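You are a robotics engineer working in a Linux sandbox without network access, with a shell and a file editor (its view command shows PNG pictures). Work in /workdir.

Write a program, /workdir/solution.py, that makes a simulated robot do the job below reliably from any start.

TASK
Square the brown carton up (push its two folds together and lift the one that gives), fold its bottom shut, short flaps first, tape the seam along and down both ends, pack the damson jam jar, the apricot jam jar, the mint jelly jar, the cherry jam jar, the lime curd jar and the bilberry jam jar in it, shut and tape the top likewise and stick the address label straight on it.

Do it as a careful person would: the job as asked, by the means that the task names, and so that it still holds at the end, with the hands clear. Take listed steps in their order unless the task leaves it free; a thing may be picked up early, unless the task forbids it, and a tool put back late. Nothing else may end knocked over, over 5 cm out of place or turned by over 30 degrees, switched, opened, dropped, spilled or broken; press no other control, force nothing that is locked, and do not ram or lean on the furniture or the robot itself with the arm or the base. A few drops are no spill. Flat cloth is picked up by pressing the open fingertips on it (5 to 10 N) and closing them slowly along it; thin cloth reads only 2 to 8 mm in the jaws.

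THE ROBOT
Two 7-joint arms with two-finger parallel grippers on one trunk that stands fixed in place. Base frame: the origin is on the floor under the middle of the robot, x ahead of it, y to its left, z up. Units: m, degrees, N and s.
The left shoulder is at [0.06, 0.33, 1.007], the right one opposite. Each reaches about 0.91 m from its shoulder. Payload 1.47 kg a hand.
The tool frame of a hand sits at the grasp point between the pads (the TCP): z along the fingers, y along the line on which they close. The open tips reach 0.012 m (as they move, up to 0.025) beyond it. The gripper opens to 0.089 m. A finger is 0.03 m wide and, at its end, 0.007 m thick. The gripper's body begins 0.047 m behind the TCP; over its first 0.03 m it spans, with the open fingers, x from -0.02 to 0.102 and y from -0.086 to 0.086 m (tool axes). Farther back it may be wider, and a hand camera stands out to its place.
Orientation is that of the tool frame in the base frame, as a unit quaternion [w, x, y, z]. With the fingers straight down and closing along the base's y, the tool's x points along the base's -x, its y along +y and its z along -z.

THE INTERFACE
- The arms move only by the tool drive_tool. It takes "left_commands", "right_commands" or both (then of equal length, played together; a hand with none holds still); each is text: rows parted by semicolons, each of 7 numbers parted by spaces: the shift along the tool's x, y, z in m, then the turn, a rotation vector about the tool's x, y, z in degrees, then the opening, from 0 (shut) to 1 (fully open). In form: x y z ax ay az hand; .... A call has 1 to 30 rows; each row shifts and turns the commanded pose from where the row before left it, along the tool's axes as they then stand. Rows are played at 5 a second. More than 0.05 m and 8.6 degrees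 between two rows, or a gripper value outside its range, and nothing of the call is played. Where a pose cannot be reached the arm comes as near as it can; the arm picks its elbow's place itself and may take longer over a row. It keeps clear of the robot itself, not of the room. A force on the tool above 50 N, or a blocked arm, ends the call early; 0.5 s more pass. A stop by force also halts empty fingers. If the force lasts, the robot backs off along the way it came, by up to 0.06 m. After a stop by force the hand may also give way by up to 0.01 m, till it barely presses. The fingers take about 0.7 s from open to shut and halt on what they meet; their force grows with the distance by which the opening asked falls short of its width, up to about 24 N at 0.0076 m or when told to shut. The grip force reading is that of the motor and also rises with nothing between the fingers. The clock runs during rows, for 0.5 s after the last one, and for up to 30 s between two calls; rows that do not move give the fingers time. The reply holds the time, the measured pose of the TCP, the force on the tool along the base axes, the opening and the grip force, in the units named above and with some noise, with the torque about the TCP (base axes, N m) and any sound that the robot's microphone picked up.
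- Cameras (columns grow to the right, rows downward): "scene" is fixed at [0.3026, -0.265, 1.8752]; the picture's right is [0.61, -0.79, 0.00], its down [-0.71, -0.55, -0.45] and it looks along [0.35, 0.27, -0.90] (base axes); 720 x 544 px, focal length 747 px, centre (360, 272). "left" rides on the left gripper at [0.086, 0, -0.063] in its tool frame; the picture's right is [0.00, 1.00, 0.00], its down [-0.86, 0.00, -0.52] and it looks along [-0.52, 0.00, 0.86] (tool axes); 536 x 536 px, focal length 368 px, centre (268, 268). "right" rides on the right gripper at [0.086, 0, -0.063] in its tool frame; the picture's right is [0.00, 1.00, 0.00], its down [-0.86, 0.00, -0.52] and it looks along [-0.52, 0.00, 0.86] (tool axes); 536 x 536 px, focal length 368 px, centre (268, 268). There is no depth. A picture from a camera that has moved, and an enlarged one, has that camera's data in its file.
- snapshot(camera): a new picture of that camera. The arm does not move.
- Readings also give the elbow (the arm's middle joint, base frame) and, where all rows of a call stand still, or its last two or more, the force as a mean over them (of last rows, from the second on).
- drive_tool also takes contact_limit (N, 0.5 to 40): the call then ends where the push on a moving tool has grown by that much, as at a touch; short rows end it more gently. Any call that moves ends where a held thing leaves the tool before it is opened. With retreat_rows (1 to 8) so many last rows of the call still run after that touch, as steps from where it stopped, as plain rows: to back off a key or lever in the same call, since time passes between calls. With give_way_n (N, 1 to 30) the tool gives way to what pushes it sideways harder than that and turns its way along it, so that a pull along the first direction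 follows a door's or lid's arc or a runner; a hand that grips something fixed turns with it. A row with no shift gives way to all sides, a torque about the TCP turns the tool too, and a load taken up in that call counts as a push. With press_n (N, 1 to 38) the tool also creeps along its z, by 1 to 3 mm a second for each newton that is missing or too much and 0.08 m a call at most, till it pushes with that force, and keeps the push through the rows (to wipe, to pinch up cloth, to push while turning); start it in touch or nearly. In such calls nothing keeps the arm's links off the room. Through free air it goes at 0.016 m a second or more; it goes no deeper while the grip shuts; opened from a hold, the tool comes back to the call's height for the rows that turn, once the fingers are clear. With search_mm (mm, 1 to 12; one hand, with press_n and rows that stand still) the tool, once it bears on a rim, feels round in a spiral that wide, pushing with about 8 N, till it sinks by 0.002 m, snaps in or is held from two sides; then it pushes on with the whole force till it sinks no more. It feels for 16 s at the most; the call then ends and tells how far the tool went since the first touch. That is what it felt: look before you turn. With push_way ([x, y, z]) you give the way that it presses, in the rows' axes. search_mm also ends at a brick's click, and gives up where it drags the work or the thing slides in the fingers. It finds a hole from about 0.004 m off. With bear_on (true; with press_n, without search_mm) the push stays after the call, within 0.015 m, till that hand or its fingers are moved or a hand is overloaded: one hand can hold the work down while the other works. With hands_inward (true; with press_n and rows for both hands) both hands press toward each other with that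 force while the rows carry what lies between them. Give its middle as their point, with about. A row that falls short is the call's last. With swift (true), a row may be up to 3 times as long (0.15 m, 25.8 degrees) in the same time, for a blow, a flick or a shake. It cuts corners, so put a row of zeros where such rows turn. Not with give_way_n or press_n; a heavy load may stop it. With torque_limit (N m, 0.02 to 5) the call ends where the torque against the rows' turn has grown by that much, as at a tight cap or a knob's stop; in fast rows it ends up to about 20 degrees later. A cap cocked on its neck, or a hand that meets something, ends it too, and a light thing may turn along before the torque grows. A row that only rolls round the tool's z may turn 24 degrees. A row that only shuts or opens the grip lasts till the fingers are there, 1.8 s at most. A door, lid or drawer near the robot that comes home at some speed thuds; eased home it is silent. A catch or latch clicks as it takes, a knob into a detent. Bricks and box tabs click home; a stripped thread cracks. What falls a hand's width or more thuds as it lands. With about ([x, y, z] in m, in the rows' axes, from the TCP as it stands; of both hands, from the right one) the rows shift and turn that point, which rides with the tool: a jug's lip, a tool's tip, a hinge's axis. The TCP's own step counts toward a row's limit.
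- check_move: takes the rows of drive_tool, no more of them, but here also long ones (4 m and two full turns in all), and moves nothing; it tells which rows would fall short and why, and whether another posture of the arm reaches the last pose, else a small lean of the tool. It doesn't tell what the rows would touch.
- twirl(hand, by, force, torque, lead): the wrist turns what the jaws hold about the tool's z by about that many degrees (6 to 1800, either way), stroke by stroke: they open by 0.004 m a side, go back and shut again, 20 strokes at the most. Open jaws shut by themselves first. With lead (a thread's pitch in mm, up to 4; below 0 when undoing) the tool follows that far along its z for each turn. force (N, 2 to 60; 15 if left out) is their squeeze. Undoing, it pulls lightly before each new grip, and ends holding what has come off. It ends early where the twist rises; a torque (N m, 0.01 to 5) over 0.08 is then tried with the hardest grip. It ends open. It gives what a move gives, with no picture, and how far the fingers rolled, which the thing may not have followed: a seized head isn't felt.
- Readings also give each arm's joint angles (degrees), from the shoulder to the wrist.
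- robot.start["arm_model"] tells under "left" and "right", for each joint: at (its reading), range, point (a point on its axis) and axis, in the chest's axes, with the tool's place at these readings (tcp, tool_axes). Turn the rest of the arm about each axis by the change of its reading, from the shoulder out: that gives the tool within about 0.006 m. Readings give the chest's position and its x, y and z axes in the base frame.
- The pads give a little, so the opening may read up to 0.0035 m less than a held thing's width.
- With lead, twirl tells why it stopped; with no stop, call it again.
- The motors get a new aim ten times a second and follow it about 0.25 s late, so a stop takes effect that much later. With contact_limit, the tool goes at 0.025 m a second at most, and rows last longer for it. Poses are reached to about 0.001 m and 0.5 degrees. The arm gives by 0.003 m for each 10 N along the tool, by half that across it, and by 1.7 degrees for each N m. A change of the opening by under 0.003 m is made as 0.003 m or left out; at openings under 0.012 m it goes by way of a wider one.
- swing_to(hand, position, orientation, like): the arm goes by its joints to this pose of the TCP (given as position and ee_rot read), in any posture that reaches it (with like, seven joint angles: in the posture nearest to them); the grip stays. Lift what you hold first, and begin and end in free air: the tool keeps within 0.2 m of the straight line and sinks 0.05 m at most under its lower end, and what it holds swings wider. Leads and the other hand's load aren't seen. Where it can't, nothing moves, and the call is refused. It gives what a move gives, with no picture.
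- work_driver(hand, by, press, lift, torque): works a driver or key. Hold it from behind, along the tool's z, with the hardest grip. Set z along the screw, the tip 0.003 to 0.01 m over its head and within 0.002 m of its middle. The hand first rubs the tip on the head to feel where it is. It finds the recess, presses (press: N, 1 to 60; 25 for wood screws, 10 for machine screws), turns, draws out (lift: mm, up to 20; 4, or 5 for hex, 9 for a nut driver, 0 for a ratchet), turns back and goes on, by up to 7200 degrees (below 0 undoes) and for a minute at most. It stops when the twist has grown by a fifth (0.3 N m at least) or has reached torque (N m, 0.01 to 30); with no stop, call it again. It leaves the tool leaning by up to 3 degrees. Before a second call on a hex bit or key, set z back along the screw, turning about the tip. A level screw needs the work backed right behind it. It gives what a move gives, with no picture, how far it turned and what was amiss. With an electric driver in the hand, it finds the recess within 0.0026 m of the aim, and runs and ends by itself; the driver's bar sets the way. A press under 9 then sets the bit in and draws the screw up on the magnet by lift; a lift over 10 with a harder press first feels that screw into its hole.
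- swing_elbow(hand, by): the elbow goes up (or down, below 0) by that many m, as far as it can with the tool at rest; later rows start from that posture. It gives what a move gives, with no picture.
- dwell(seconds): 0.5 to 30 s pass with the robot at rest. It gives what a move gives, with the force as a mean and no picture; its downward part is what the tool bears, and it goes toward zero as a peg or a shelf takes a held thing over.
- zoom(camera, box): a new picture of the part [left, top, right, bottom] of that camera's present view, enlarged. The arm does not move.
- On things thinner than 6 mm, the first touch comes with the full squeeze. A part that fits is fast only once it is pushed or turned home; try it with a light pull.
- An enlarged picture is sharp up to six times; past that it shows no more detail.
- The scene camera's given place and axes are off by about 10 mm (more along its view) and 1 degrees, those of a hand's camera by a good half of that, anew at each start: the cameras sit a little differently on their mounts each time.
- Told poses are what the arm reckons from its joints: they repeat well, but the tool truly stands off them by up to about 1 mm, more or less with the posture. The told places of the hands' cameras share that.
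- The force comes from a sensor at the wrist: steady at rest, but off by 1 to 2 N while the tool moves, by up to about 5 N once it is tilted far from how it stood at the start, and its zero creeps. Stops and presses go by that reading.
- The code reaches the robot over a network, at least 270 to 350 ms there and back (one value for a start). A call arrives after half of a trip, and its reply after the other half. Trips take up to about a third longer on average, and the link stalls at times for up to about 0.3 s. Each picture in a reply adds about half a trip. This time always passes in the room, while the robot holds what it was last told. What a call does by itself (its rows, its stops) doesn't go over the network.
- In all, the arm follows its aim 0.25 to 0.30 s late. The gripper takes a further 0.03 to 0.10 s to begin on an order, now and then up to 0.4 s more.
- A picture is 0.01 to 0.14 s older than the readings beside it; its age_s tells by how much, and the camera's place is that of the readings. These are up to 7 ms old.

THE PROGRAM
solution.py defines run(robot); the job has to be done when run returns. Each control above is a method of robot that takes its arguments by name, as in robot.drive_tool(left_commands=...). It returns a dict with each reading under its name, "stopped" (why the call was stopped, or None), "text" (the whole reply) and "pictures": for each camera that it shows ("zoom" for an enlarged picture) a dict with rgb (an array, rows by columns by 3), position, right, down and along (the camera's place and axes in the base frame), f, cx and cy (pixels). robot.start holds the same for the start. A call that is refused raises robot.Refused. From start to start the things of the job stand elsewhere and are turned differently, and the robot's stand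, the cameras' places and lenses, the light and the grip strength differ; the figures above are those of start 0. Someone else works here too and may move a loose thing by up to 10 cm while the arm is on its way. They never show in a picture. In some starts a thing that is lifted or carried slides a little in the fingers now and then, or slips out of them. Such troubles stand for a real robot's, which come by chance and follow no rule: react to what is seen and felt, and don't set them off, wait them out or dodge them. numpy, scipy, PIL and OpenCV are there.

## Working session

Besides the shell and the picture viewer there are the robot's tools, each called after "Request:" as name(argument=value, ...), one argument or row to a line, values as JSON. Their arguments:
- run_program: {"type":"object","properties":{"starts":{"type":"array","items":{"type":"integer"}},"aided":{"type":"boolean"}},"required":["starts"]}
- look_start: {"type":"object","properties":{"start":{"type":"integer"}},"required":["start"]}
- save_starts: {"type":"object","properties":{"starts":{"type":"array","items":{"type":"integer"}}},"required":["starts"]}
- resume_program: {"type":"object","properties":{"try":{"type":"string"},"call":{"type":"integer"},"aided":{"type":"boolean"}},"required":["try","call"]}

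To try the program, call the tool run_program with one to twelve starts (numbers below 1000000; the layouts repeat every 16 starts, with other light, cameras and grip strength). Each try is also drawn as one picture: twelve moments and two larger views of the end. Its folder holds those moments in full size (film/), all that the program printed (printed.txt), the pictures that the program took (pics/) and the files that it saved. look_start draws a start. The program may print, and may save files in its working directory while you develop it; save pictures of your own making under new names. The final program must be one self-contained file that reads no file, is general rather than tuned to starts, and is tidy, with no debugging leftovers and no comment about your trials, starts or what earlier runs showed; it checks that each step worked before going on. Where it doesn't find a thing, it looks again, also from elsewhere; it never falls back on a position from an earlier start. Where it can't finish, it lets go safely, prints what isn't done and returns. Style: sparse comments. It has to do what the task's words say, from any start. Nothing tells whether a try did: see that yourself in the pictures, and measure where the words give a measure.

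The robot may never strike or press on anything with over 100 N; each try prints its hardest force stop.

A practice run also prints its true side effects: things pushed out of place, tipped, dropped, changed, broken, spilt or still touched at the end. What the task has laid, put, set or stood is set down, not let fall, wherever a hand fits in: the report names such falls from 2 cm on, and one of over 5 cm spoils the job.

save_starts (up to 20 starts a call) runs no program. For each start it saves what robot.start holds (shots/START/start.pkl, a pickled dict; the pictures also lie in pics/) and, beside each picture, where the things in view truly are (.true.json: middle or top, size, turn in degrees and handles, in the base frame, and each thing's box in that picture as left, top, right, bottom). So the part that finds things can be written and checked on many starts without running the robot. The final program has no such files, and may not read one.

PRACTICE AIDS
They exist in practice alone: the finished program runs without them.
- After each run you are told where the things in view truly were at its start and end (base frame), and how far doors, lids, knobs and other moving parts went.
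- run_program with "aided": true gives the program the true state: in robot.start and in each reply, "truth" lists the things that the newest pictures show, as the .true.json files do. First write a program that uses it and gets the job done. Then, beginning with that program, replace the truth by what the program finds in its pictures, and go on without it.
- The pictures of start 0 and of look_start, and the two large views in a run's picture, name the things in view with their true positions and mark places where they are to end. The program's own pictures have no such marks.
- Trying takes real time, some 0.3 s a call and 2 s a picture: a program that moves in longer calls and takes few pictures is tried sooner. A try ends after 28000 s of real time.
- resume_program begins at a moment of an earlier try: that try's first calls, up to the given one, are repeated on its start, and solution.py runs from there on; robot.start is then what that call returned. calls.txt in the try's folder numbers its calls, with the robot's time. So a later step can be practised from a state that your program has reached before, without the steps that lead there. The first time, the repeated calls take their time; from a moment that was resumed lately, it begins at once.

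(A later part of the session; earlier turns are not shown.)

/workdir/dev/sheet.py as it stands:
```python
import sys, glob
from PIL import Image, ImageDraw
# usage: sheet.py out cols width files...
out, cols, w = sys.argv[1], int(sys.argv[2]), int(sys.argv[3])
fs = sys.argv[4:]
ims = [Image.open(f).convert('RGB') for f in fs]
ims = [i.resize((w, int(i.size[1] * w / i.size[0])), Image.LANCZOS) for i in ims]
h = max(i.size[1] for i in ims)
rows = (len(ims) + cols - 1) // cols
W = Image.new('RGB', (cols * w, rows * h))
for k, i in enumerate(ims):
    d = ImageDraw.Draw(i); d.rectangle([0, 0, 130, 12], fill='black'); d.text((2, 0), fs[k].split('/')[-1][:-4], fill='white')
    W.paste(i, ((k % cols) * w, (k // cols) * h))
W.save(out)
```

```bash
        self.work = A([np.clip(edge + 0.135, 0.555, 0.6), 0.01, WORK_YAW])

    # Keeping clear

    def fixtures(self):
        """Points on the things that stay where they are."""
        clouds = [place(block([-0.057, -0.06, TABLE], [0.085, 0.06, FEEDER_TOP]), self.label),
                  place(block([-0.3, 0.018, 0.76], [-0.16, 0.045, 0.785]), self.gun),
                  place(block([-0.16, -0.013, 0.76], [0.013, 0.114, 0.8]), self.gun)]
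        if self.card is not None:
            foot = np.linspace(*self.card, 30)
            clouds += [foot + up * A([0.3, 0, 1]) for up in np.arange(0, 0.28, 0.015)]
        return np.concatenate(clouds)

    def obstacles(self, without=None):
        rim = np.concatenate([ring(12) * JAR_WIDTH / 2 - depth * Z for depth in (0, 0.02, 0.04)] + [np.zeros((1, 3))])
        return np.concatenate([self.fixtures()] + [p + rim for name, p in self.jars.items() if name != without])

    def plan_squaring(self):
        """The least shift of the flat carton, and the least advance of its left fold, that leave the hands room."""
        fixtures = self.fixtures()
        shifts = sorted(block([-0.1, -0.12, 0], [0.04, 0.12, 0], 0.0201), key=norm)
        for shift in [np.zeros(3)] + shifts:
            for advance in (0.15, 0.2):
                ready, steps, covered, _ = squaring(self.flat + shift, advance, self.work[0])
                goals = [(h, goal) for step in [ready] + steps[::3] for h, goal in step.items()]
                if all(self.arms.reaches(h, *goal) for h, goal in goals) and clearance(fixtures, [g for _, g in goals]) > 0.008:
                    return shift, advance, [g for _, g in goals], covered
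        raise Snag('there is no room to open the carton')

    def in_the_way(self, spots, goals, covered):
        blocked = hand_distance(spots - 0.023 * Z, goals) < 0.043
        for pose, half in covered:
            blocked |= rectangle_distance(spots, pose, half) < 0.035
        blocked |= rectangle_distance(spots, self.work, (0.5, 0.17)) < 0.06
        blocked |= norm((spots - place([GUN_GRIP], self.gun))[:, :2], axis=1) < 0.1
        return blocked

    # Jars

    def jar_grips(self, h, spot, lean):
        out = azimuth(spot - self.arms.shoulder[h])
        for turn in np.arange(-40, 41, 10) if lean else np.arange(-90, 91, 15):
            goal = level(spot, JAR_GRIP - 0.01 * lean / 45), rot(Z, out + turn) @ rot(Y, -lean) @ hanging(0), 0.85
            if self.arms.reaches(h, *moved(goal, 0.09 * Z)) and norm(self.arms.stretch(h, *goal[:2])) > 0.27:
                yield goal, turn

    def best_grip(self, name, spot, hands, leans):
        """Hand, goal and lean for holding a jar at spot, and how much room there is."""
        others = self.obstacles(name)
        others = others[norm(others - spot, axis=1) < 0.35]
        choices = []
        for h in hands:
            for lean in leans:
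                for goal, turn in self.jar_grips(h, spot, lean):
                    room = clearance(others, [goal, backed(goal, 0.03), backed(goal, 0.06)])
                    merit = min(room, 0.016) - 1e-4 * lean - 2e-5 * abs(turn) + 0.02 * SIDE[h] * spot[1]
                    choices.append((merit, h, goal, lean, room))
        return max(choices, key=lambda c: c[0])[1:] if choices else (None, None, 0, -1)

    def travel(self, h, goal, height, **options):
        """Goes to the goal no lower than height."""
        here = self.arms.aim[h]
        way = [(level(p, max(p[2], height)), R) for p, R, *_ in (here, goal)]
        self.arms.go({h: [self.arms.within_reach(h, *g) for g in way] + [goal]}, **options)

    def pick_jar(self, name, leans, height):
        """Looks at the jar from close by, follows it if it has moved, and takes it."""
        arms = self.arms
        for _ in range(4):
            h, goal, lean, room = self.best_grip(name, self.jars[name], SIDE, leans)
            if room < 0.002:
                raise Snag('there is no way to grip the %s jar' % name)
            self.travel(h, backed(goal, 0.11), height, hold=1)
            others = [p for other, p in self.jars.items() if other != name]
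            lids = [c for c, tint in find_lids(self.view(h)) if abs(wrap(hue(tint) - JARS[name])) < 40
                    and all(norm(c - p) > 0.02 for p in others)]
            if not lids:
                raise Snag('the %s jar is not where it was' % name)
            seen = min(lids, key=lambda c: norm(c - self.jars[name]))
            shift, self.jars[name] = seen - self.jars[name], seen
            if norm(shift) < 0.008:
                break
        else:
            raise Snag('the %s jar does not stay put' % name)
        goal = moved(goal, shift)
        arms.move(h, *backed(goal, 0.055))
        if arms.move(h, *goal, contact_limit=6):
            raise Snag('something is in the way of the %s jar' % name)
        arms.grip(h, JAR_WIDTH)
        return h, lean

    def set_down(self, h, goal, clear):
        """Lowers a held thing from clear above the goal till it stands. Tells how much too high it is."""
        self.arms.move(h, *moved(goal, clear * Z)[:2])
        self.arms.move(h, *moved(goal, -0.008 * Z)[:2], step=0.005, contact_limit=3)
        return self.arms.pose(h)[0][2] - goal[0][2]

    def parking(self, name, h, lean, blocked):
        """A free place for the jar, from where the upright hand can take it later."""
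        spots = self.spots[~blocked]
        spots = spots[[self.arms.reaches(h, level(p, 0.93), hanging(0)) for p in spots]]
        room = KDTree(self.obstacles(name)[:, :2]).query(spots[:, :2])[0]
        merit = np.minimum(room, 0.075) - 0.08 * norm(spots - self.jars[name], axis=1)
        for k in np.argsort(-merit)[:60]:
            _, goal, _, gap = self.best_grip(name, spots[k], [h], [lean])
            if room[k] > 0.036 and gap > 0.008:
                return goal
        raise Snag('there is no free place for the %s jar' % name)

    def make_room(self):
        """Moves the jars that stand in the way, or out of easy reach, to the sides."""
        arms = self.arms
        leans = (0, 15, 30, 45)
        for _ in range(12):
            shift, _, goals, covered = self.plan_squaring()
            covered += [(self.flat, (0.137, 0.205))] * bool(shift.any())
            blocking = self.in_the_way(A(list(self.jars.values())), goals, covered)
            names = [name for (name, p), blocks in zip(self.jars.items(), blocking)
                     if blocks or self.best_grip(name, p, SIDE, [0])[3] < 0.006]
            if not names:
                return
            grips = {name: self.best_grip(name, self.jars[name], SIDE, leans) for name in names}
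            name = max(names, key=lambda n: min(grips[n][3], 0.012) + 0.01 * abs(self.jars[n][1]))
            for h in SIDE:
                if h != grips[name][0] and SIDE[h] * arms.aim[h][0][1] < 0.25:
                    self.travel(h, (A([0.42, 0.33 * SIDE[h], 1.05]), hanging(0)), 0.95)
            h, lean = self.pick_jar(name, leans, 0.92)
            goal = self.parking(name, h, lean, self.in_the_way(self.spots, goals, covered))
            self.travel(h, moved(goal, 0.09 * Z)[:2], 0.885)
            self.set_down(h, goal, 0.025)
            arms.release(h, 0.07)
            self.jars[name] = level(goal[0], LID)
            arms.move(h, *backed(goal, 0.09)[:2])
        raise Snag('the jars could not be put out of the way')

    def pack(self, name):
        arms = self.arms
        at = seat(self.carton, JAR_GRIP + 0.005)
        slots = [at(A([u, v, 0]), hanging(-90 if v > 0 else 90)) for u, v in SLOTS]
        slots = [s for s in slots if all(norm((s[0] - p)[:2]) > 0.03 for p in self.packed.values())]
        hands = {other: 'left' if p[1] > 0 else 'right' for other, p in self.jars.items()}
        h, _ = self.pick_jar(name, [0], 1.0)
        hands[name] = h
        costs = [[norm(arms.stretch(hand, *s[:2])) ** 8 for s in slots] for hand in hands.values()]
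        goal = slots[linear_sum_assignment(costs)[1][list(hands).index(name)]][:2]
        above = arms.within_reach(h, *moved(goal, 0.19 * Z))
        arms.go({h: [arms.within_reach(h, level(arms.aim[h][0], 1.0), arms.aim[h][1]), above]})
        if self.set_down(h, goal, 0.085) > 0.02:
            raise Snag('the %s jar does not go down into the carton' % name)
        arms.release(h, 0.058)
        self.packed[name] = level(goal[0], LID)
        del self.jars[name]
        arms.go({h: [moved(goal, 0.085 * Z), above, (A([0.48, 0.3 * SIDE[h], 1.02]),)]})

    # The carton

    def find_flat_again(self):
        views = [self.look_down('left', level(self.flat, TABLE), X, 0.45)]
        self.flat, fit = flat_outline().fit(views, self.flat, 0.02, 6)
        if fit < 0.3:
            raise Snag('the flat carton is not where it was')

    def square(self):
        arms = self.arms
        self.arms.rest()
        self.find_flat_again()
        shift, advance, _, _ = self.plan_squaring()
        if shift.any():
            self.slide_flat(shift)
            shift, advance, _, _ = self.plan_squaring()
        ready, steps, _, end = squaring(self.flat, advance, self.work[0])
        arms.both([{h: arms.within_reach(h, *moved(goal, 0.2 * Z)) for h, goal in ready.items()},
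                   {h: moved(goal, 0.06 * Z) for h, goal in ready.items()}])
        if arms.both([ready], contact_limit=8):
            raise Snag('something is in the way at the folds')
        arms.both(steps[:1], step=0.005)
        arms.both(steps[1:])
        # Bent well past square, the walls spring back to square.
        arc = lambda angle: 0.17 * A([0, -cos(angle), sin(angle)])
        bent = lambda angle, lift=0.0: moved(steps[-1]['right'], arc(angle) - arc(104) + lift * Z)
        left = steps[-1]['left']
        arms.go({'left': [moved(left, A([0, 0.02, 0.015])), moved(left, A([0, 0.04, 0.06])), moved(left, A([0, 0.16, 0.2]))],
                 'right': [bent(108), bent(110), bent(112)]}, step=0.02)
        arms.go({'right': [bent(120), bent(128)]}, step=0.012)
        arms.go({'right': [bent(135), bent(142)]}, step=0.004, contact_limit=6)
        arms.go({'right': [bent(angle, 0.0003 * (140 - angle)) for angle in range(130, 70, -10)] +
                          [moved(bent(80), A([0, -0.03, 0.08]))]}, step=0.02)
        self.carton, self.height = end - [0, 0.123, 0], LYING

    def slide_flat(self, shift):
        arms = self.arms
        press = lambda gap, by=0: moved(touch(level(self.flat, TABLE + 0.011), Z, hanging(0), 0.8, gap), by)
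        self.travel('left', press(0.02), 0.92)
        arms.move('left', *press(-0.01), step=0.004, contact_limit=5)
        arms.move('left', *arms.shifted('left', shift), step=0.008)
        arms.move('left', *arms.shifted('left', 0.15 * Z))
        self.flat = self.flat + shift
        self.find_flat_again()

    def stand_up(self):
        """Takes the lying tube between the fingertips and stands it on its top flaps."""
        arms = self.arms
        self.find_carton('tube')
        start, end = self.carton, A([self.work[0] - 0.025, 0.03, 0])
        lying = lambda squeeze, lift=0.0, tilt=28: pair(seat(start, LYING + lift), clasp(0.122, 0, tilt, squeeze, 1))
        standing = lambda squeeze, lift=0.0: pair(seat(end, ON_FLAPS + lift, rot(Y, 90)), clasp(0.122, 0, 0, squeeze, 1))
        arms.both([lying(-0.03, 0.16), lying(-0.03, 0.02), lying(-0.02)])
        arms.both([lying(0.005)], step=0.008, hold=2)
        arms.both([lying(0.005, 0.12, 15)], step=0.02)
        arms.both([pair(seat(start + k * (end - start), LYING + 0.12, rot(Y, 90 * k)), clasp(0.122, 0, 15 * (1 - k), 0.005, 1))
                   for k in np.linspace(0, 1, 16)[1:]])
        arms.both([standing(0.005, 0.012)], step=0.02)
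        arms.both([standing(0.005, 0.001)], step=0.004, hold=1)
        arms.both([standing(-0.02)], step=0.008)
        arms.both([standing(-0.04, 0.05), standing(-0.06, 0.2)])
        self.carton, self.height = end - [0, 0, 90], ON_FLAPS

    def spread_flaps(self):
        """Takes the long flaps, turns the carton by them if it stands crosswise, and bends them outward."""
        arms = self.arms
        self.find_carton('open')
        start = self.carton
        crosswise = abs(start[2] - WORK_YAW) > 20
        end = self.work if crosswise else start
        leans = (30, -8 if crosswise else 10)
        at = seat(start, self.height)
        above = pair(at, flap_pinches(0, 0.6, leans, 0.06))
        arms.both([{h: moved(goal, A([0, 0.12 * SIDE[h], 0.02])) for h, goal in above.items()}, above])
        arms.both([pair(at, flap_pinches(0, 0.6, leans))], step=0.02)
        if crosswise:
            arms.both([pair(at, flap_pinches(0, 0, leans))], hold=4)
            arms.both([pair(seat(start + k * (end - start), self.height + 0.012), flap_pinches(0, 0, leans)) for k in np.linspace(0, 1, 16)])
            at = seat(end, self.height)
            arms.both([pair(at, flap_pinches(0, 0, leans))], step=0.006, hold=1)
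        arms.both([pair(at, flap_pinches(angle, 0.15, leans)) for angle in np.r_[0, 0, 0:76:6.25, 75:34:-8]])
        arms.both([pair(at, flap_pinches(35, 0.5, leans, beyond)) for beyond in (0, 0, 0.06)], step=0.02)
        self.carton = end

    def fold(self):
        """Folds the short flaps in and the long ones over them."""
        arms = self.arms
        self.find_carton('spread')
        at = seat(self.carton, self.height)
        near = lambda goal, *by: at(*moved(goal, A(by)))
        ready = short_flap_pushes(0, 0.02)
        arms.both([{'left': near(ready['left'], -0.03, 0.1, 0.07), 'right': near(ready['right'], -0.02, -0.12, 0.12)},
                   {'left': near(ready['left'], 0, 0, 0.05), 'right': near(ready['right'], -0.02, 0, 0.04)}, pair(at, ready)])
        arms.both([pair(at, short_flap_pushes(angle)) for angle in np.linspace(0, 97, 14)], hold=1)
        held = short_flap_pushes(97)
        long = lambda h, *angles: [at(*long_flap_push(h, angle)) for angle in angles]
        first, second = long_flap_push('right', -38, 0.02), long_flap_push('left', -38, 0.02)
        arms.go({'right': [near(held['right'], -0.06, 0, 0.04), near((held['right'][0], first[1]), -0.08, -0.22, 0.06),
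                           near(first, 0, -0.04, 0.01), at(*first)] + long('right', *range(-35, 81, 10), 80)})
        arms.go({'left': [at(*backed(held['left'], 0.12)), near(second, 0, 0.05, 0.13), near(second, 0, 0.04, 0.01), at(*second)],
                 'right': long('right', 80, 90, 93, 93)})
        arms.go({'left': long('left', *range(-35, 86, 10), 92)}, hold=1)
        arms.go({h: long(h, 80, 70, 60, 50, 40, 30) + [near(long_flap_push(h, 30), 0, 0.08 * s, 0.08)] for h, s in SIDE.items()})

    def turn_over(self):
        arms = self.arms
        self.find_carton('shut')
        start, end = self.carton, self.work
        lifted = 0.94

        def grasp(k, z, squeeze):
            """The hands after share k of the half turn, with the gripped point at height z."""
            pose, turn = start + k * (end - start), rot(Y, -180 * k)
            return pair(seat(pose, z, turn), clasp(WIDE, 0, 40 * (1 - 2 * k), squeeze, -1))
        low, high = ON_FLAPS - 0.02, UPRIGHT + 0.02
        arms.both([grasp(0, 1.05, -0.08), grasp(0, low + 0.03, -0.025), grasp(0, low, -0.02)])
        arms.both([grasp(0, low, 0.005)], step=0.008, hold=2)
        arms.both([grasp(0, lifted, 0.005)], step=0.02)
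        arms.both([grasp(k, lifted, 0.005) for k in np.linspace(0, 1, 30)[1:]])
        arms.both([grasp(1, high + 0.015, 0.005)], step=0.02)
        arms.both([grasp(1, high, 0.005)], step=0.004, hold=1)
        arms.both([grasp(1, high, -0.02)], step=0.008)
        arms.both([grasp(1, high + 0.04, -0.03), grasp(1, 1.0, -0.07)])
        self.carton, self.height = end, UPRIGHT

    # Taping

    def take_gun(self):
        arms = self.arms
        for _ in range(3):
            view = self.look_down('right', place([[-0.16, 0.032, 0.78]], self.gun)[0], heading(self.gun[2]))
            seen = find_gun([view])
            if seen is None:
                raise Snag('the tape gun is not where it was')
            shift, self.gun = norm((seen - self.gun)[:2]), seen
            if shift < 0.02:
                break
        goal = place([GUN_GRIP], self.gun)[0], hanging(self.gun[2]), 0.6
        arms.go({'right': [moved(goal, 0.12 * Z), moved(goal, 0.045 * Z)]})
        if arms.move('right', *goal, contact_limit=6):
            raise Snag('something is in the way of the tape gun')
        arms.grip('right', 0.022)
        arms.move('right', *arms.within_reach('right', *moved(goal, 0.28 * Z)[:2]), step=0.025)

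    def return_gun(self):
        goal = place([GUN_GRIP], self.gun)[0], hanging(self.gun[2])
        self.arms.move('right', *self.arms.within_reach('right', *moved(goal, 0.28 * Z)))
        self.set_down('right', goal, 0.035)
        self.arms.release('right', 0.055)
        self.arms.move('right', *moved(goal, 0.15 * Z))

    def tape(self):
        """The left hand holds the flaps down while the right one rolls the tape up the far end, along and down."""
        arms = self.arms
        arms.rest()
        self.take_gun()
        self.find_carton('folded', ['left'])
        at = seat(self.carton, self.height)
        axes = rot(Z, self.carton[2])
        front, side = rot(Y, -35) @ hanging(0), rot(X, -35) @ hanging(-90)
        hold = lambda u, R, opening, gap: at(*touch(A([u, 0, HIGH]), Z, R, opening, gap))
        arms.move('left', *hold(-0.06, front, 1, 0.11))
        arms.go({'left': [hold(-0.06, front, o, gap) for o, gap in ((1, 0.06), (0.9, 0.03), (0.6, 0.01), (0.4, -0.006))]}, step=0.008)
        offset = np.zeros(3)

        def gun(u, z, facing, tilt, push, gap=0.0):
            """The roller pushed on the carton's outline at (u, z), allowing for how the arm gives."""
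            normal = A([cos(facing), 0, sin(facing)])
            R = frame(Y, A([sin(tilt), 0, -cos(tilt)]))
            give = push * (0.00065 * normal + 0.00115 * (normal @ R[:, 1]) * R[:, 1])
            return at(A([u, 0, z]) + (ROLLER_RADIUS + gap) * normal - give + offset - R @ ROLLER, R)

        def roll(*steps, push=6.0):
            """Rolls through the steps, then corrects the way by the push that is felt. Tells that push."""
            arms.go({'right': [gun(*step, push) for step in steps]}, step=0.008, turn=4, hold=2)
            _, _, facing, tilt = steps[-1]
            normal = A([cos(facing), 0, sin(facing)])
            felt = (arms.force('right') - idle) @ axes @ normal
            offset[:] += normal * np.clip(felt - push, -5, 5) * (0.00065 + 0.00115 * cos(facing - tilt) ** 2) * 0.8
            return felt
        clear = gun(LONG, 0, 0, 3, 0, 0.022)
        over = gun(LONG, 0.1, 0, 12, 0, 0.02)
        arms.go({'right': [arms.within_reach('right', *moved(over, A([-0.05, -0.2, 0.02]))[:2]), arms.within_reach('right', *over[:2]), clear]}, hold=3)
        idle = arms.force('right')
        arms.heard.clear()
        roll((LONG, 0, 0, 3), push=1.5)
        for _ in range(5):
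            if roll((LONG, 0, 0, 3)) > 4.8:
                break
        roll((LONG, 0.022, 0, 3))
        if 'rip' not in arms.heard:
            raise Snag('the tape does not stick')
        roll(*[(LONG, HIGH, facing, 3) for facing in (0, 30, 60, 90)], (0.105, HIGH, 90, 3))
        roll((0.06, HIGH, 90, 10))
        arms.go({'left': [hold(-0.07, front, 0.4, 0.04), moved(hold(-0.07, front, 0.5, 0.06), 0.15 * axes[:, 1]),
                          moved(hold(0.02, side, 0.5, 0.06), 0.15 * axes[:, 1])]})
        roll((-0.02, HIGH, 90, 35))
        roll((-0.095, HIGH, 90, 57))
        arms.go({'left': [hold(0.02, side, 0.5, gap) for gap in (0.04, 0.01, 0.002, -0.007)]}, hold=1)
        for facing in (90, 120, 150, 180):
            roll((-LONG, HIGH, facing, 62 + facing / 30), push=5)
        roll((-LONG, 0.03, 180, 68), push=5)
        roll((-LONG, 0, 180, 68), push=5)
        arms.heard.clear()
        for tilt, gap in ((45, 0), (28, 0.003), (20, 0.004)):
            arms.move('right', *gun(-LONG, 0, 180, tilt, 0, gap), turn=5, hold=1)
            if 'snap' in arms.heard:
                break
        else:
            raise Snag('the tape is not cut')
        away = gun(-LONG, 0.13, 180, 25, 0, 0.04)
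        arms.go({'right': [gun(-LONG, 0, 180, 25, 0, 0.03), away, moved(away, A([0.1, -0.25, 0]))],
                 'left': [hold(0.02, side, 0.5, 0.02), moved(hold(0.02, side, 0.5, 0.12), 0.1 * Y)]})
        self.return_gun()

    # The label

    def stick_label(self):
        """Takes the label by its overhanging third, lays it on the carton far end first, and presses it on."""
        arms = self.arms
        arms.rest()
        self.find_carton('shut')
        arms.move('right', A([0.45, -0.25, 1.05]), hanging(0))
        view = self.look_down('left', level(self.label, FEEDER_TOP), X, 0.26)
        self.label, whiteness = find_label([view])
        if whiteness < 0.9:
            raise Snag('the label is not where it was')
        tab = rot(Y, 32)

        def pinch(hinge, swing, opening=None):
            """The hand on the label's near third, whose crease lies at hinge."""
            R = tab @ rot(Z, swing) @ frame(X, Y)
            return hinge - 0.021 * tab[:, 0] - tip(0) * R[:, 2], R, opening
        feeder, crease = seat(self.label, FEEDER_TOP), -0.019 * X
        peeling = [crease + [-0.02, 0, 0.02], crease + [-0.07, 0, 0.05], crease + [-0.07, 0, 0.17]]
        for swing in (0, 20, -20, 40, -40, 55):
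            way = [feeder(*pinch(hinge, swing)) for hinge in [crease - 0.05 * X] + peeling]
            if min(norm(arms.stretch('left', *goal[:2])) for goal in way) > 0.25:
                break
        self.swing = swing
        self.travel('left', feeder(*pinch(crease + [-0.05, 0, 0.01], swing, 0.6)), 0.93)
        arms.move('left', *feeder(*pinch(crease, swing)), step=0.01)
        arms.move('left', opening=0, hold=4)
        arms.go({'left': way[1:]}, step=0.012)
        top = seat(self.carton, self.height + HIGH)
        far = A([0.04, 0.04, 0])
        laying = lambda angle, lift=0.0: top(*pinch(far + 0.076 * A([-cos(angle), 0, sin(angle)]) + lift * Z, swing))
        self.travel('left', laying(63, 0.025), 1.0, hold=2)
        arms.go({'left': [laying(63, -0.002)] + [laying(angle) for angle in range(58, 0, -7)]}, step=0.008, hold=1)
        thumb = rot(X, 20) @ hanging(0)
        spot = lambda along, gap: top(*touch(far - along * X, Z, thumb, 0, gap))
        self.travel('right', moved(spot(0.02, 0.04), -0.1 * Y), 0.95)
        arms.go({'right': [spot(0.02, 0.03), spot(0.02, 0.008), spot(0.02, -0.003)]}, hold=1)
        arms.move('left', opening=0.14, hold=3)
        end = arms.aim['left']
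        back = -top(np.zeros(3), tab)[1][:, 0]
        arms.move('left', *moved(end, 0.03 * back), step=0.005)
        arms.go({'left': [moved(end, 0.06 * back), moved(end, 0.06 * back + [0, 0.2, 0.1])]})
        for along in (0.057, 0.095):
            arms.go({'right': [arms.shifted('right', 0.03 * Z), spot(along, 0.03), spot(along, 0.015), spot(along, 0.005), spot(along, -0.003)]}, hold=2)
        arms.move('right', *spot(0.095, 0.08))

    def steps(self):
        bottom = [('fold the bottom shut', step) for step in (self.stand_up, self.spread_flaps, self.fold)]
        jars = [('pack the %s jar' % name, lambda name=name: self.pack(name)) for name in JARS]
        return [('square the carton up', step) for step in (self.survey, self.make_room, self.square)] + bottom + [
            ('tape the bottom', self.tape), ('turn the carton over', self.turn_over), ('turn the carton over', self.spread_flaps),
            ('turn the carton over', lambda: self.find_carton('spread')), *jars,
            ('shut the top', self.fold), ('tape the top', self.tape), ('stick the label on', self.stick_label),
            ('clear the hands', self.arms.rest)]
E
python3 - <<'E'
s=open('/workdir/dev/p0_core.py').read()
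s=s.replace('''    def swivel(self''','''    def within_reach(self, h, p, R, opening=None):
        """The goal, with the hand tipped toward its shoulder as far as it takes to reach it."""
        for _ in range(30):
            if self.reaches(h, p, R):
                break
            R = rot(np.cross(R[:, 2], p - self.shoulder[h]), 2) @ R
        return p, R, opening

    def swivel(self''',1)
s=s.replace("from scipy.spatial.transform","from scipy.spatial import KDTree\nfrom scipy.spatial.transform").replace("import re\n","import colorsys\nimport re\n")
open('/workdir/dev/p0_core.py','w').write(s)
s=open('/workdir/dev/p1_vision.py').read()
s=s.replace('''def find_lids(view):''','''def hue(tint):
    return 360 * colorsys.rgb_to_hsv(*np.clip(1 - tint, 0, 2))[0]


def find_lids(view):''',1)
s=s.replace('''    def card(self):''','''    def free_top(self, edge):
        """Places for a jar's lid that lie well inside the table's top."""
        top = ndimage.binary_closing(self.brown, iterations=3)[self.xs > edge + 0.02][:40].mean(0) > 0.4
        left, right = self.ys[ndimage.binary_opening(top, iterations=5)][[-1, 0]]
        return block([edge + 0.045, right + 0.05, LID], [0.8, left - 0.05, LID], 0.012)[::2]

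    def card(self):''',1)
open('/workdir/dev/p1_vision.py','w').write(s)
E
cat > p3_dev.py <<'E'


import glob, os, pickle, sys, time, traceback, json
RESUME = None
FIRST, LAST = 0, 99
#CONFIG
LOG = []


def fmt(v, k=3):
    return ' '.join('%.*f' % (k, x) for x in v)


def log(*a):
    with open('log.txt', 'a') as f:
        print(*a, file=f)


def truth_line(T):
    s = []
    for n, t in T.items():
        if 'now' in t:
            w = n.split()[2:]
            s.append('%s%s=%.0f' % (w[0][0].upper(), w[1][0], t['now']))
    s.sort()
    if 'brown carton inside' in T: s.append('in %s yaw %s' % (T['brown carton inside']['top'], T['brown carton inside']['yaw']))
    if 'brown carton' in T: s.append('tilt %s' % T['brown carton'].get('tilt'))
    return ' '.join(s)


_call = Arms.call
def call(self, name, **kw):
    self.n = getattr(self, 'n', 0) + 1
    who = [f.name + ':' + str(f.lineno) for f in traceback.extract_stack()[:-1] if f.name not in ('go', 'move', 'both', 'snap', 'view', 'run', '<listcomp>', '<lambda>')][-2:]
    try:
        r = _call(self, name, **kw)
    except Exception as e:
        log('[%d]' % self.n, name, who, 'REFUSED', str(e)[:200]); raise
    L = self.last
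    s = '[%d t=%.0f] %s %s' % (self.n, L['clock'], name[:5], '<'.join(who[::-1]))
    if name == 'snapshot':
        T = {t['name']: t for t in r.get('truth', [])}
        self.truth = T
        s += ' ' + kw['camera'] + ' ' + truth_line(T)
        if T: json.dump(T, open('truth_%03d.json' % self.n, 'w'))
    else:
        for h in SIDE:
            if h + '_commands' in kw or kw.get('hand') == h or norm(self.force(h)) > 7:
                s += ' | %s %s F(%s) o=%.1f J(%s)' % (h[0].upper(), fmt(L[h + '_position']), fmt(self.force(h), 1), 1000 * self.gap(h), fmt(L[h + '_joint angles'], 0))
        known = ('clock', 'left_', 'right_', 'chest', 'left joints', 'right joints')
        s += ' ' + ' '.join(l[:170] for l in r['text'].split('\n') if l and not l.startswith(known) and 'as much as was asked' not in l)
    log(s)
    return r
Arms.call = call


def true_carton(job, state, hands):
    T = job.arms.truth
    t = T['brown carton inside']
    if state == 'tube':
        yaw = wrap(t['yaw'] + 90)
        return np.r_[place([[0.045, 0, 0]], [*t['top'][:2], yaw])[0, :2], yaw]
    return np.r_[t['top'][:2], job.carton[2] + wrap(t['yaw'] - job.carton[2], 180)]


if not hasattr(Job, 'find_carton'):
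    def find_carton(self, state, hands=SIDE):
        self.look_at_carton(hands)
        seen = true_carton(self, state, hands)
        log('CARTON', state, self.arms.n, len(hands), 'height', self.height, 'expected', fmt(self.carton), 'true', fmt(seen))
        self.carton = seen
    Job.find_carton = find_carton


def run(robot):
    job = Job(robot)
    first = 0
    if robot.start['clock'] > 0:
        for f in glob.glob('/workdir/runs/*/state_*.pkl'):
            if '/%03d_' % RESUME in f:
                d = pickle.load(open(f, 'rb'))
                if norm(A(d['at']) - np.r_[robot.start['left_position'], robot.start['right_position']]) < 0.001 and abs(d['clock'] - robot.start['clock']) < 3:
                    job.__dict__.update(d['job']); job.arms.aim, job.arms.n, first = d['aim'], d['n'], d['k']
        assert first, 'no state'
    for k, (name, step) in list(enumerate(job.steps()))[first:LAST + 1]:
        L = job.arms.last
        pickle.dump(dict(job={a: b for a, b in job.__dict__.items() if a != 'arms'}, aim=job.arms.aim, n=getattr(job.arms, 'n', 0), k=k,
                         at=np.r_[L['left_position'], L['right_position']], clock=L['clock']), open('state_%02d.pkl' % k, 'wb'))
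        log('=== STEP', k, name, getattr(step, '__name__', ''), 'after call', getattr(job.arms, 'n', 0))
        try:
            job.attempt(step) if hasattr(job, 'attempt') else step()
        except Exception as e:
            log(traceback.format_exc())
            print('FAILED step', k, name, repr(e)[:200], 'call', job.arms.n)
            job.arms.snap('scene')
            return
    job.arms.snap('scene')
    print('done', job.arms.last['clock'])
E
cat > b.sh <<'E'
#!/bin/bash
# b.sh "config line" : dev build
cd /workdir/dev; sed "s/^#CONFIG/$1/" p3_dev.py | cat p0_core.py p1_vision.py p2_job.py - > /workdir/solution.py; python3 -m py_compile /workdir/solution.py
E
chmod +x b.sh; ./b.sh "LAST=1"
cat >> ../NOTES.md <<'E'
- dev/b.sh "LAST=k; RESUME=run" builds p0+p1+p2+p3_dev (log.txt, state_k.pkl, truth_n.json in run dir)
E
```

```text
0 flat (2.9 -0.4 0.3) 0.46 gun [ 0.8183 -0.435  -0.75  ] label (0.2 0.3 -0.1) 1.43 edge 0.462 [ 0.928 -0.152  0.863  0.256] t 0.5 0.1 0.4
1 flat (0.2 0.6 0.3) 0.40 gun (2.0 3.1 0.0) label (-0.7 0.9 0.0) 1.51 edge 0.314 [ 0.765 -0.272  0.813  0.132] t 0.5 0.1 0.6
2 flat (0.7 1.2 -0.2) 0.48 gun [ 0.7691 -0.5282  0.25  ] label (0.4 0.5 0.3) 1.40 edge 0.410 [ 0.917 -0.228  0.879  0.184] t 0.5 0.1 0.4
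3 flat (2.0 -1.1 0.1) 0.40 gun [ 0.7206 -0.5813  1.    ] label (0.9 -0.3 -0.2) 1.46 edge 0.362 [ 0.812 -0.36   0.816  0.052] t 0.5 0.1 0.6
```

```bash
cd /workdir/dev; ./b.sh "LAST=5"
```

```text
(no output)
```

Request:
run_program(
  starts=[0,1],
  aided=true,
)

```text
start 0: the program ran to its end; ended at 70 s after 33 calls; force stops 0; side effects: none; picture: runs/035_start0/film.png
truly, at the start (base frame, m): damson jam jar middle [0.541, 0.4, 0.772], turned -57.0 degrees; brown carton inside top [0.614, 0.098, 0.828], turned -103.0 degrees; apricot jam jar middle [0.628, 0.28, 0.772], turned 77.0 degrees; mint jelly jar middle [0.796, 0.273, 0.772], turned -26.0 degrees; cherry jam jar middle [0.567, -0.23, 0.772], turned -108.0 degrees; lime curd jar middle [0.673, -0.253, 0.772], turned -77.0 degrees; bilberry jam jar middle [0.878, -0.228, 0.772], turned 134.0 degrees; address label middle [0.658, 0.421, 0.816], turned -83.0 degrees; brown carton left bottom flap middle [0.578, 0.142, 0.749], turned to 0.0 degrees (shut 90.0, open 0.0); brown carton front bottom flap middle [0.566, 0.108, 0.742], turned to 0.0 degrees (shut 90.0, open 0.0); brown carton left wall middle [0.666, 0.122, 0.749], turned to 2.0 degrees (shut 90.0, open 0.0)
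truly, at the end (base frame, m): brown carton middle [0.658, 0.088, 0.742], turned -103.0 degrees; damson jam jar middle [0.541, 0.4, 0.772], turned -57.0 degrees; brown carton inside top [0.614, 0.098, 0.828], turned -103.0 degrees; apricot jam jar middle [0.587, 0.281, 0.772], turned 137.0 degrees; mint jelly jar middle [0.718, 0.293, 0.772], turned 15.0 degrees; cherry jam jar middle [0.567, -0.23, 0.772], turned -108.0 degrees; lime curd jar middle [0.673, -0.253, 0.772], turned -77.0 degrees; address label middle [0.658, 0.421, 0.816], turned -83.0 degrees; label feeder middle [0.684, 0.424, 0.777], turned -83.0 degrees; red tape gun middle [0.678, -0.385, 0.769], turned 0.0 degrees; brown carton right top flap middle [0.701, -0.132, 0.745], turned to -0.0 degrees (shut 90.0, open 0.0); brown carton left wall middle [0.666, 0.122, 0.749], turned to 2.0 degrees (shut 90.0, open 0.0); brown carton back top flap middle [0.712, -0.099, 0.752], turned to 0.0 degrees (shut 90.0, open 0.0); brown carton right wall middle [0.613, -0.112, 0.745], turned to 2.0 degrees (shut 90.0, open 0.0); brown carton left bottom flap middle [0.578, 0.142, 0.749], turned to 0.0 degrees (shut 90.0, open 0.0); brown carton left top flap middle [0.753, 0.102, 0.749], turned to 0.0 degrees (shut 90.0, open 0.0)
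truly, parts that move: brown carton left bottom flap turns from 90 (shut) to 0 (open) degrees: 0 at the start, 0 to 0 on the way, 0 at the end; brown carton front bottom flap turns from 90 (shut) to 0 (open) degrees: 0 at the start, 0 to 0 on the way, 0 at the end; brown carton left wall turns from 90 (shut) to 0 (open) degrees: 2 at the start, 2 to 2 on the way, 2 at the end; brown carton back bottom flap turns from 90 (shut) to 0 (open) degrees: 0 at the start, 0 to 0 on the way, 0 at the end; brown carton right bottom flap turns from 90 (shut) to 0 (open) degrees: -0 at the start, -0 to -0 on the way, -0 at the end; brown carton back wall turns from 90 (shut) to 0 (open) degrees: 178 at the start, 178 to 178 on the way, 178 at the end; brown carton right top flap turns from 90 (shut) to 0 (open) degrees: -0 at the start, -0 to -0 on the way, -0 at the end; brown carton back top flap turns from 90 (shut) to 0 (open) degrees: 0 at the start, 0 to 0 on the way, 0 at the end
FAILED step 1 square the carton up Snag('the lime curd jar is not where it was') call 32

start 1: the program ran to its end; ended at 64 s after 28 calls; force stops 0; side effects: none; picture: runs/035_start1/film.png
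truly, at the start (base frame, m): brown carton middle [0.505, 0.085, 0.742], turned -90.0 degrees; damson jam jar middle [0.394, 0.266, 0.772], turned 67.0 degrees; brown carton inside top [0.46, 0.085, 0.828], turned -90.0 degrees; apricot jam jar middle [0.384, 0.352, 0.772], turned -103.0 degrees; mint jelly jar middle [0.735, 0.234, 0.772], turned -107.0 degrees; cherry jam jar middle [0.406, -0.235, 0.772], turned -34.0 degrees; lime curd jar middle [0.529, -0.245, 0.772], turned -70.0 degrees; bilberry jam jar middle [0.682, -0.224, 0.772], turned -173.0 degrees; address label middle [0.532, 0.303, 0.816], turned -107.0 degrees; brown carton back bottom flap middle [0.411, -0.085, 0.752], turned to 0.0 degrees (shut 90.0, open 0.0); brown carton back wall middle [0.505, -0.085, 0.752], turned to 178.0 degrees (shut 90.0, open 0.0); brown carton back top flap middle [0.599, -0.085, 0.752], turned to 0.0 degrees (shut 90.0, open 0.0); red tape gun middle [0.528, -0.385, 0.769], turned 0.0 degrees; brown carton front bottom flap middle [0.411, 0.085, 0.742], turned to 0.0 degrees (shut 90.0, open 0.0); label feeder middle [0.557, 0.296, 0.777], turned -107.0 degrees; brown carton left bottom flap middle [0.415, 0.12, 0.749], turned to 0.0 degrees (shut 90.0, open 0.0)
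truly, at the end (base frame, m): brown carton middle [0.505, 0.085, 0.742], turned -90.0 degrees; damson jam jar middle [0.443, 0.435, 0.772], turned 108.0 degrees; brown carton inside top [0.46, 0.085, 0.828], turned -90.0 degrees; apricot jam jar middle [0.384, 0.352, 0.772], turned -103.0 degrees; mint jelly jar middle [0.735, 0.234, 0.772], turned -107.0 degrees; cherry jam jar middle [0.406, -0.235, 0.772], turned -34.0 degrees; lime curd jar middle [0.633, -0.243, 0.765], turned 38.0 degrees; bilberry jam jar middle [0.682, -0.224, 0.772], turned -173.0 degrees; address label middle [0.532, 0.303, 0.816], turned -107.0 degrees; red tape gun middle [0.528, -0.385, 0.769], turned 0.0 degrees; label feeder middle [0.557, 0.296, 0.777], turned -107.0 degrees; brown carton right wall middle [0.505, -0.12, 0.745], turned to 2.0 degrees (shut 90.0, open 0.0); brown carton right top flap middle [0.595, -0.12, 0.745], turned to -0.0 degrees (shut 90.0, open 0.0); brown carton right bottom flap middle [0.415, -0.12, 0.745], turned to -0.0 degrees (shut 90.0, open 0.0); brown carton back wall middle [0.505, -0.085, 0.752], turned to 178.0 degrees (shut 90.0, open 0.0); brown carton back top flap middle [0.599, -0.085, 0.752], turned to 0.0 degrees (shut 90.0, open 0.0)
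truly, parts that move: brown carton back bottom flap turns from 90 (shut) to 0 (open) degrees: 0 at the start, 0 to 0 on the way, 0 at the end; brown carton back wall turns from 90 (shut) to 0 (open) degrees: 178 at the start, 178 to 178 on the way, 178 at the end; brown carton back top flap turns from 90 (shut) to 0 (open) degrees: 0 at the start, 0 to 0 on the way, 0 at the end; brown carton front bottom flap turns from 90 (shut) to 0 (open) degrees: 0 at the start, 0 to 0 on the way, 0 at the end; brown carton left bottom flap turns from 90 (shut) to 0 (open) degrees: 0 at the start, 0 to 0 on the way, 0 at the end; brown carton left wall turns from 90 (shut) to 0 (open) degrees: 2 at the start, 2 to 2 on the way, 2 at the end; brown carton front top flap turns from 90 (shut) to 0 (open) degrees: 0 at the start, 0 to 0 on the way, 0 at the end; brown carton left top flap turns from 90 (shut) to 0 (open) degrees: 0 at the start, 0 to 0 on the way, 0 at the end
FAILED step 1 square the carton up Slip('a thing slipped out of the right hand') call 27
```

```bash
cd /workdir; tail -n 32 runs/035_start1/log.txt | cut -c1-220 | grep -v snaps | head -22; ls runs/035_start0/pics | grep png | tail -4; python3 dev/sheet.py tmp/a.png 3 500 $(ls runs/035_start0/pics/*.png | tail -2) $(ls runs/035_start1/pics/*.png | tail -2)
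```

```text
[14 t=33] drive pick_jar:888<make_room:929 | L 0.392 0.264 0.854 F(0.2 0.0 0.2) o=76.0 J(-86 70 106 147 -66 82 20) 
[15 t=36] drive pick_jar:889<make_room:929 | L 0.391 0.264 0.799 F(0.2 0.0 0.2) o=76.0 J(-85 71 95 149 -76 76 22) 
[16 t=38] drive grip:237<pick_jar:891 | L 0.391 0.264 0.799 F(0.3 0.6 1.5) o=49.9 J(-85 71 95 149 -76 76 22) 
[17 t=42] drive travel:866<make_room:931 | L 0.442 0.435 0.888 F(0.1 -0.1 -1.8) o=49.9 J(-103 68 105 134 -64 85 33) 
[18 t=43] drive set_down:896<make_room:932 | L 0.442 0.434 0.823 F(0.1 0.0 -1.6) o=49.9 J(-102 70 96 137 -73 80 35) 
[19 t=45] drive set_down:897<make_room:932 | L 0.442 0.435 0.799 F(0.1 -0.3 -1.3) o=49.9 J(-101 71 91 137 -76 77 35) 
[20 t=47] drive release:244<make_room:933 | L 0.442 0.435 0.800 F(0.0 -0.2 0.3) o=70.4 J(-101 71 91 137 -76 77 35) 
[21 t=49] drive make_room:935<<module>:74 | L 0.442 0.435 0.890 F(0.1 -0.1 -0.1) o=70.4 J(-103 67 105 133 -63 85 32) 
[22 t=54] drive travel:866<pick_jar:875 | R 0.530 -0.245 0.909 F(0.0 0.1 0.2) o=76.0 J(124 -14 -111 120 -16 56 11) 
[24 t=56] drive pick_jar:888<make_room:929 | R 0.530 -0.244 0.855 F(0.1 -0.3 0.5) o=76.0 J(132 -21 -119 123 -24 49 17) 
[25 t=59] drive pick_jar:889<make_room:929 | R 0.531 -0.245 0.799 F(0.2 -0.3 0.2) o=76.0 J(138 -28 -126 124 -34 43 24) 
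[26 t=62] drive grip:237<pick_jar:891 | R 0.531 -0.245 0.799 F(0.1 -0.2 0.2) o=49.3 J(138 -28 -126 124 -34 43 24) 
[27 t=64] drive travel:866<make_room:931 | R 0.517 -0.291 0.885 F(0.2 -0.4 -0.2) o=34.1 J(118 -10 -112 127 -12 50 10) stopped in row 5 (right hand): the held thing left the tool; the commanded pose is now the measured on
Traceback (most recent call last):
  File "solution.py", line 1317, in run
    job.attempt(step) if hasattr(job, 'attempt') else step()
                                                      ~~~~^^
  File "solution.py", line 931, in make_room
    self.travel(h, moved(goal, 0.09 * Z)[:2], 0.885)
    ~~~~~~~~~~~^^^^^^^^^^^^^^^^^^^^^^^^^^^^^^^^^^^^^
  File "solution.py", line 866, in travel
    self.arms.go({h: [self.arms.within_reach(h, *g) for g in way] + [goal]}, **options)
016_left.png
029_left.png
042_right.png
043_scene.png
```

View /workdir/tmp/a.png

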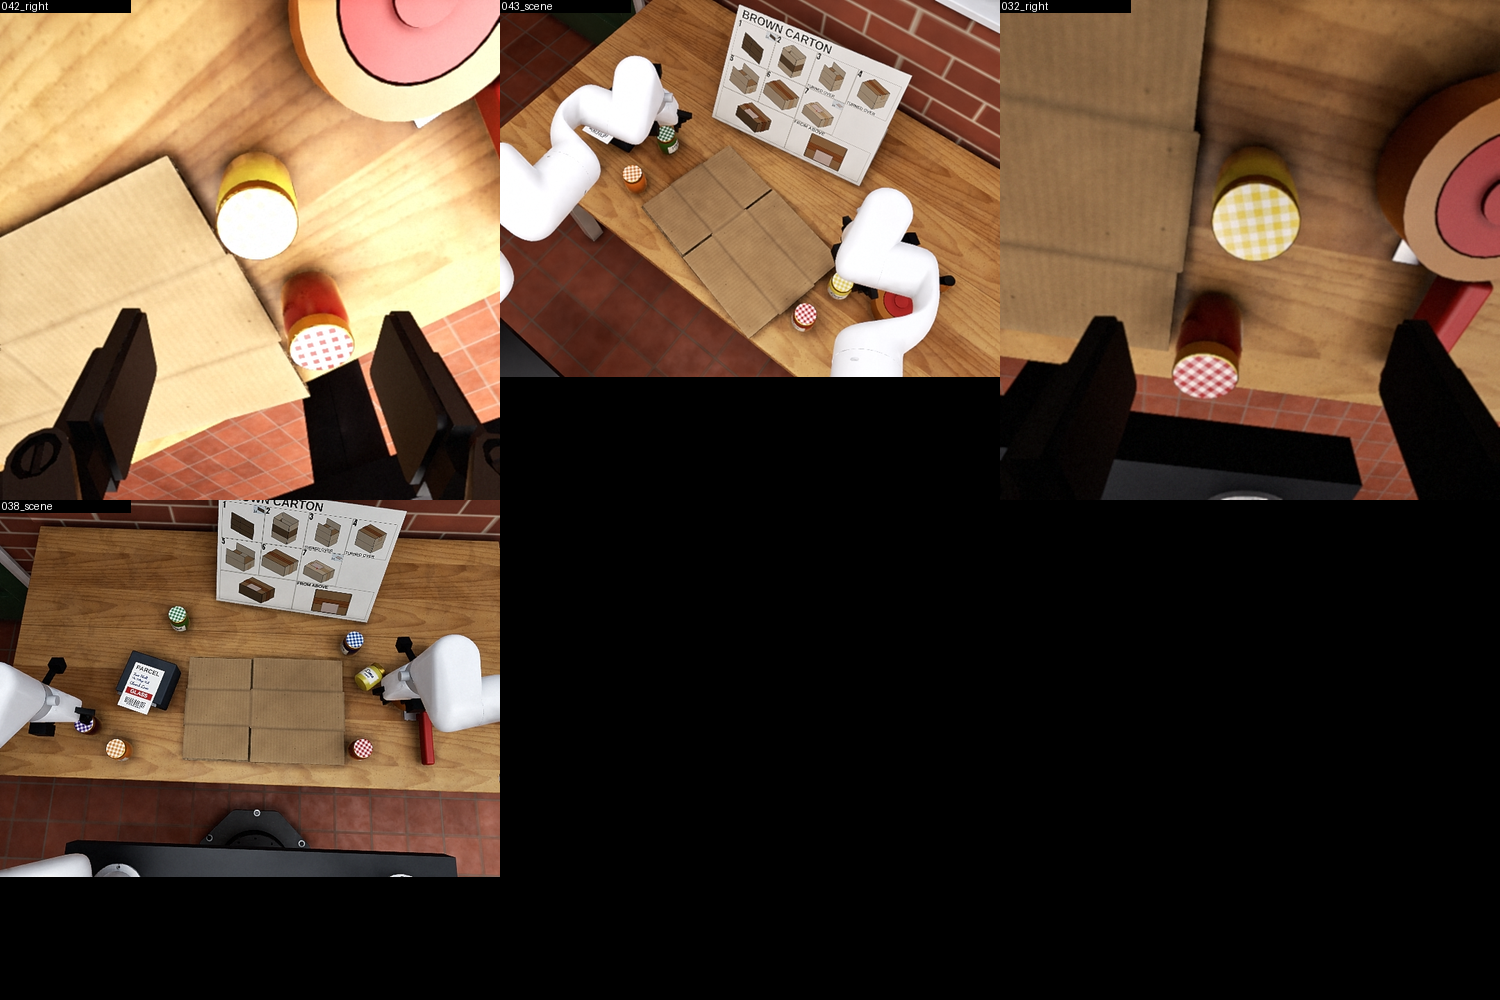

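```bash
cd /workdir; python3 dev/sheet.py tmp/a.png 5 300 $(ls runs/035_start0/pics/*.png | grep -v scene | head -11 | tail -10); head -20 runs/035_start1/log.txt | cut -c1-200 | grep -v snaps
```

```text
=== STEP 0 square the carton up survey after call 0
[1 t=6] drive rest:249<survey:789 | L 0.420 0.330 1.119 F(0.0 -0.4 0.3) o=88.7 J(19 -23 -14 113 -5 89 6) | R 0.420 -0.330 1.120 F(0.1 -0.2 -0.1) o=88.7 J(36 -26 -27 113 -11 90 11) 
[2 t=8] swing rest:254<survey:789 | R 0.420 -0.330 1.120 F(0.3 -0.2 -0.1) o=88.7 J(0 -22 -0 114 0 88 -0) 
[3 t=12] drive look_round:759<survey:790 | L 0.569 0.443 1.115 F(-0.2 -0.3 0.5) o=88.7 J(-1 23 -42 74 51 111 -126) | R 0.554 -0.141 1.095 F(0.2 -0.3 0.3) o=88.7 J(22 28 25 68 -48 112 132) 
[6 t=16] drive look_round:759<survey:790 | L 0.432 0.250 1.167 F(0.1 0.1 -0.1) o=88.7 J(0 -47 11 138 2 50 10) | R 0.433 -0.250 1.167 F(0.3 0.2 -0.1) o=88.7 J(19 -46 -1 137 -16 52 24) 
[9 t=21] drive look_round:759<survey:790 | L 0.554 0.141 1.095 F(0.5 0.0 0.2) o=88.7 J(5 35 56 67 -62 122 138) | R 0.569 -0.442 1.117 F(-0.2 -0.1 0.0) o=88.7 J(99 -44 -96 78 -2 92 -93) 
=== STEP 1 square the carton up make_room after call 11
[12 t=31] drive travel:866<pick_jar:875 | L 0.392 0.263 0.909 F(0.0 0.3 0.2) o=76.0 J(-87 69 114 143 -58 87 19) 
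[14 t=33] drive pick_jar:888<make_room:929 | L 0.392 0.264 0.854 F(0.2 0.0 0.2) o=76.0 J(-86 70 106 147 -66 82 20) 
[15 t=36] drive pick_jar:889<make_room:929 | L 0.391 0.264 0.799 F(0.2 0.0 0.2) o=76.0 J(-85 71 95 149 -76 76 22) 
[16 t=38] drive grip:237<pick_jar:891 | L 0.391 0.264 0.799 F(0.3 0.6 1.5) o=49.9 J(-85 71 95 149 -76 76 22) 
[17 t=42] drive travel:866<make_room:931 | L 0.442 0.435 0.888 F(0.1 -0.1 -1.8) o=49.9 J(-103 68 105 134 -64 85 33) 
[18 t=43] drive set_down:896<make_room:932 | L 0.442 0.434 0.823 F(0.1 0.0 -1.6) o=49.9 J(-102 70 96 137 -73 80 35) 
```

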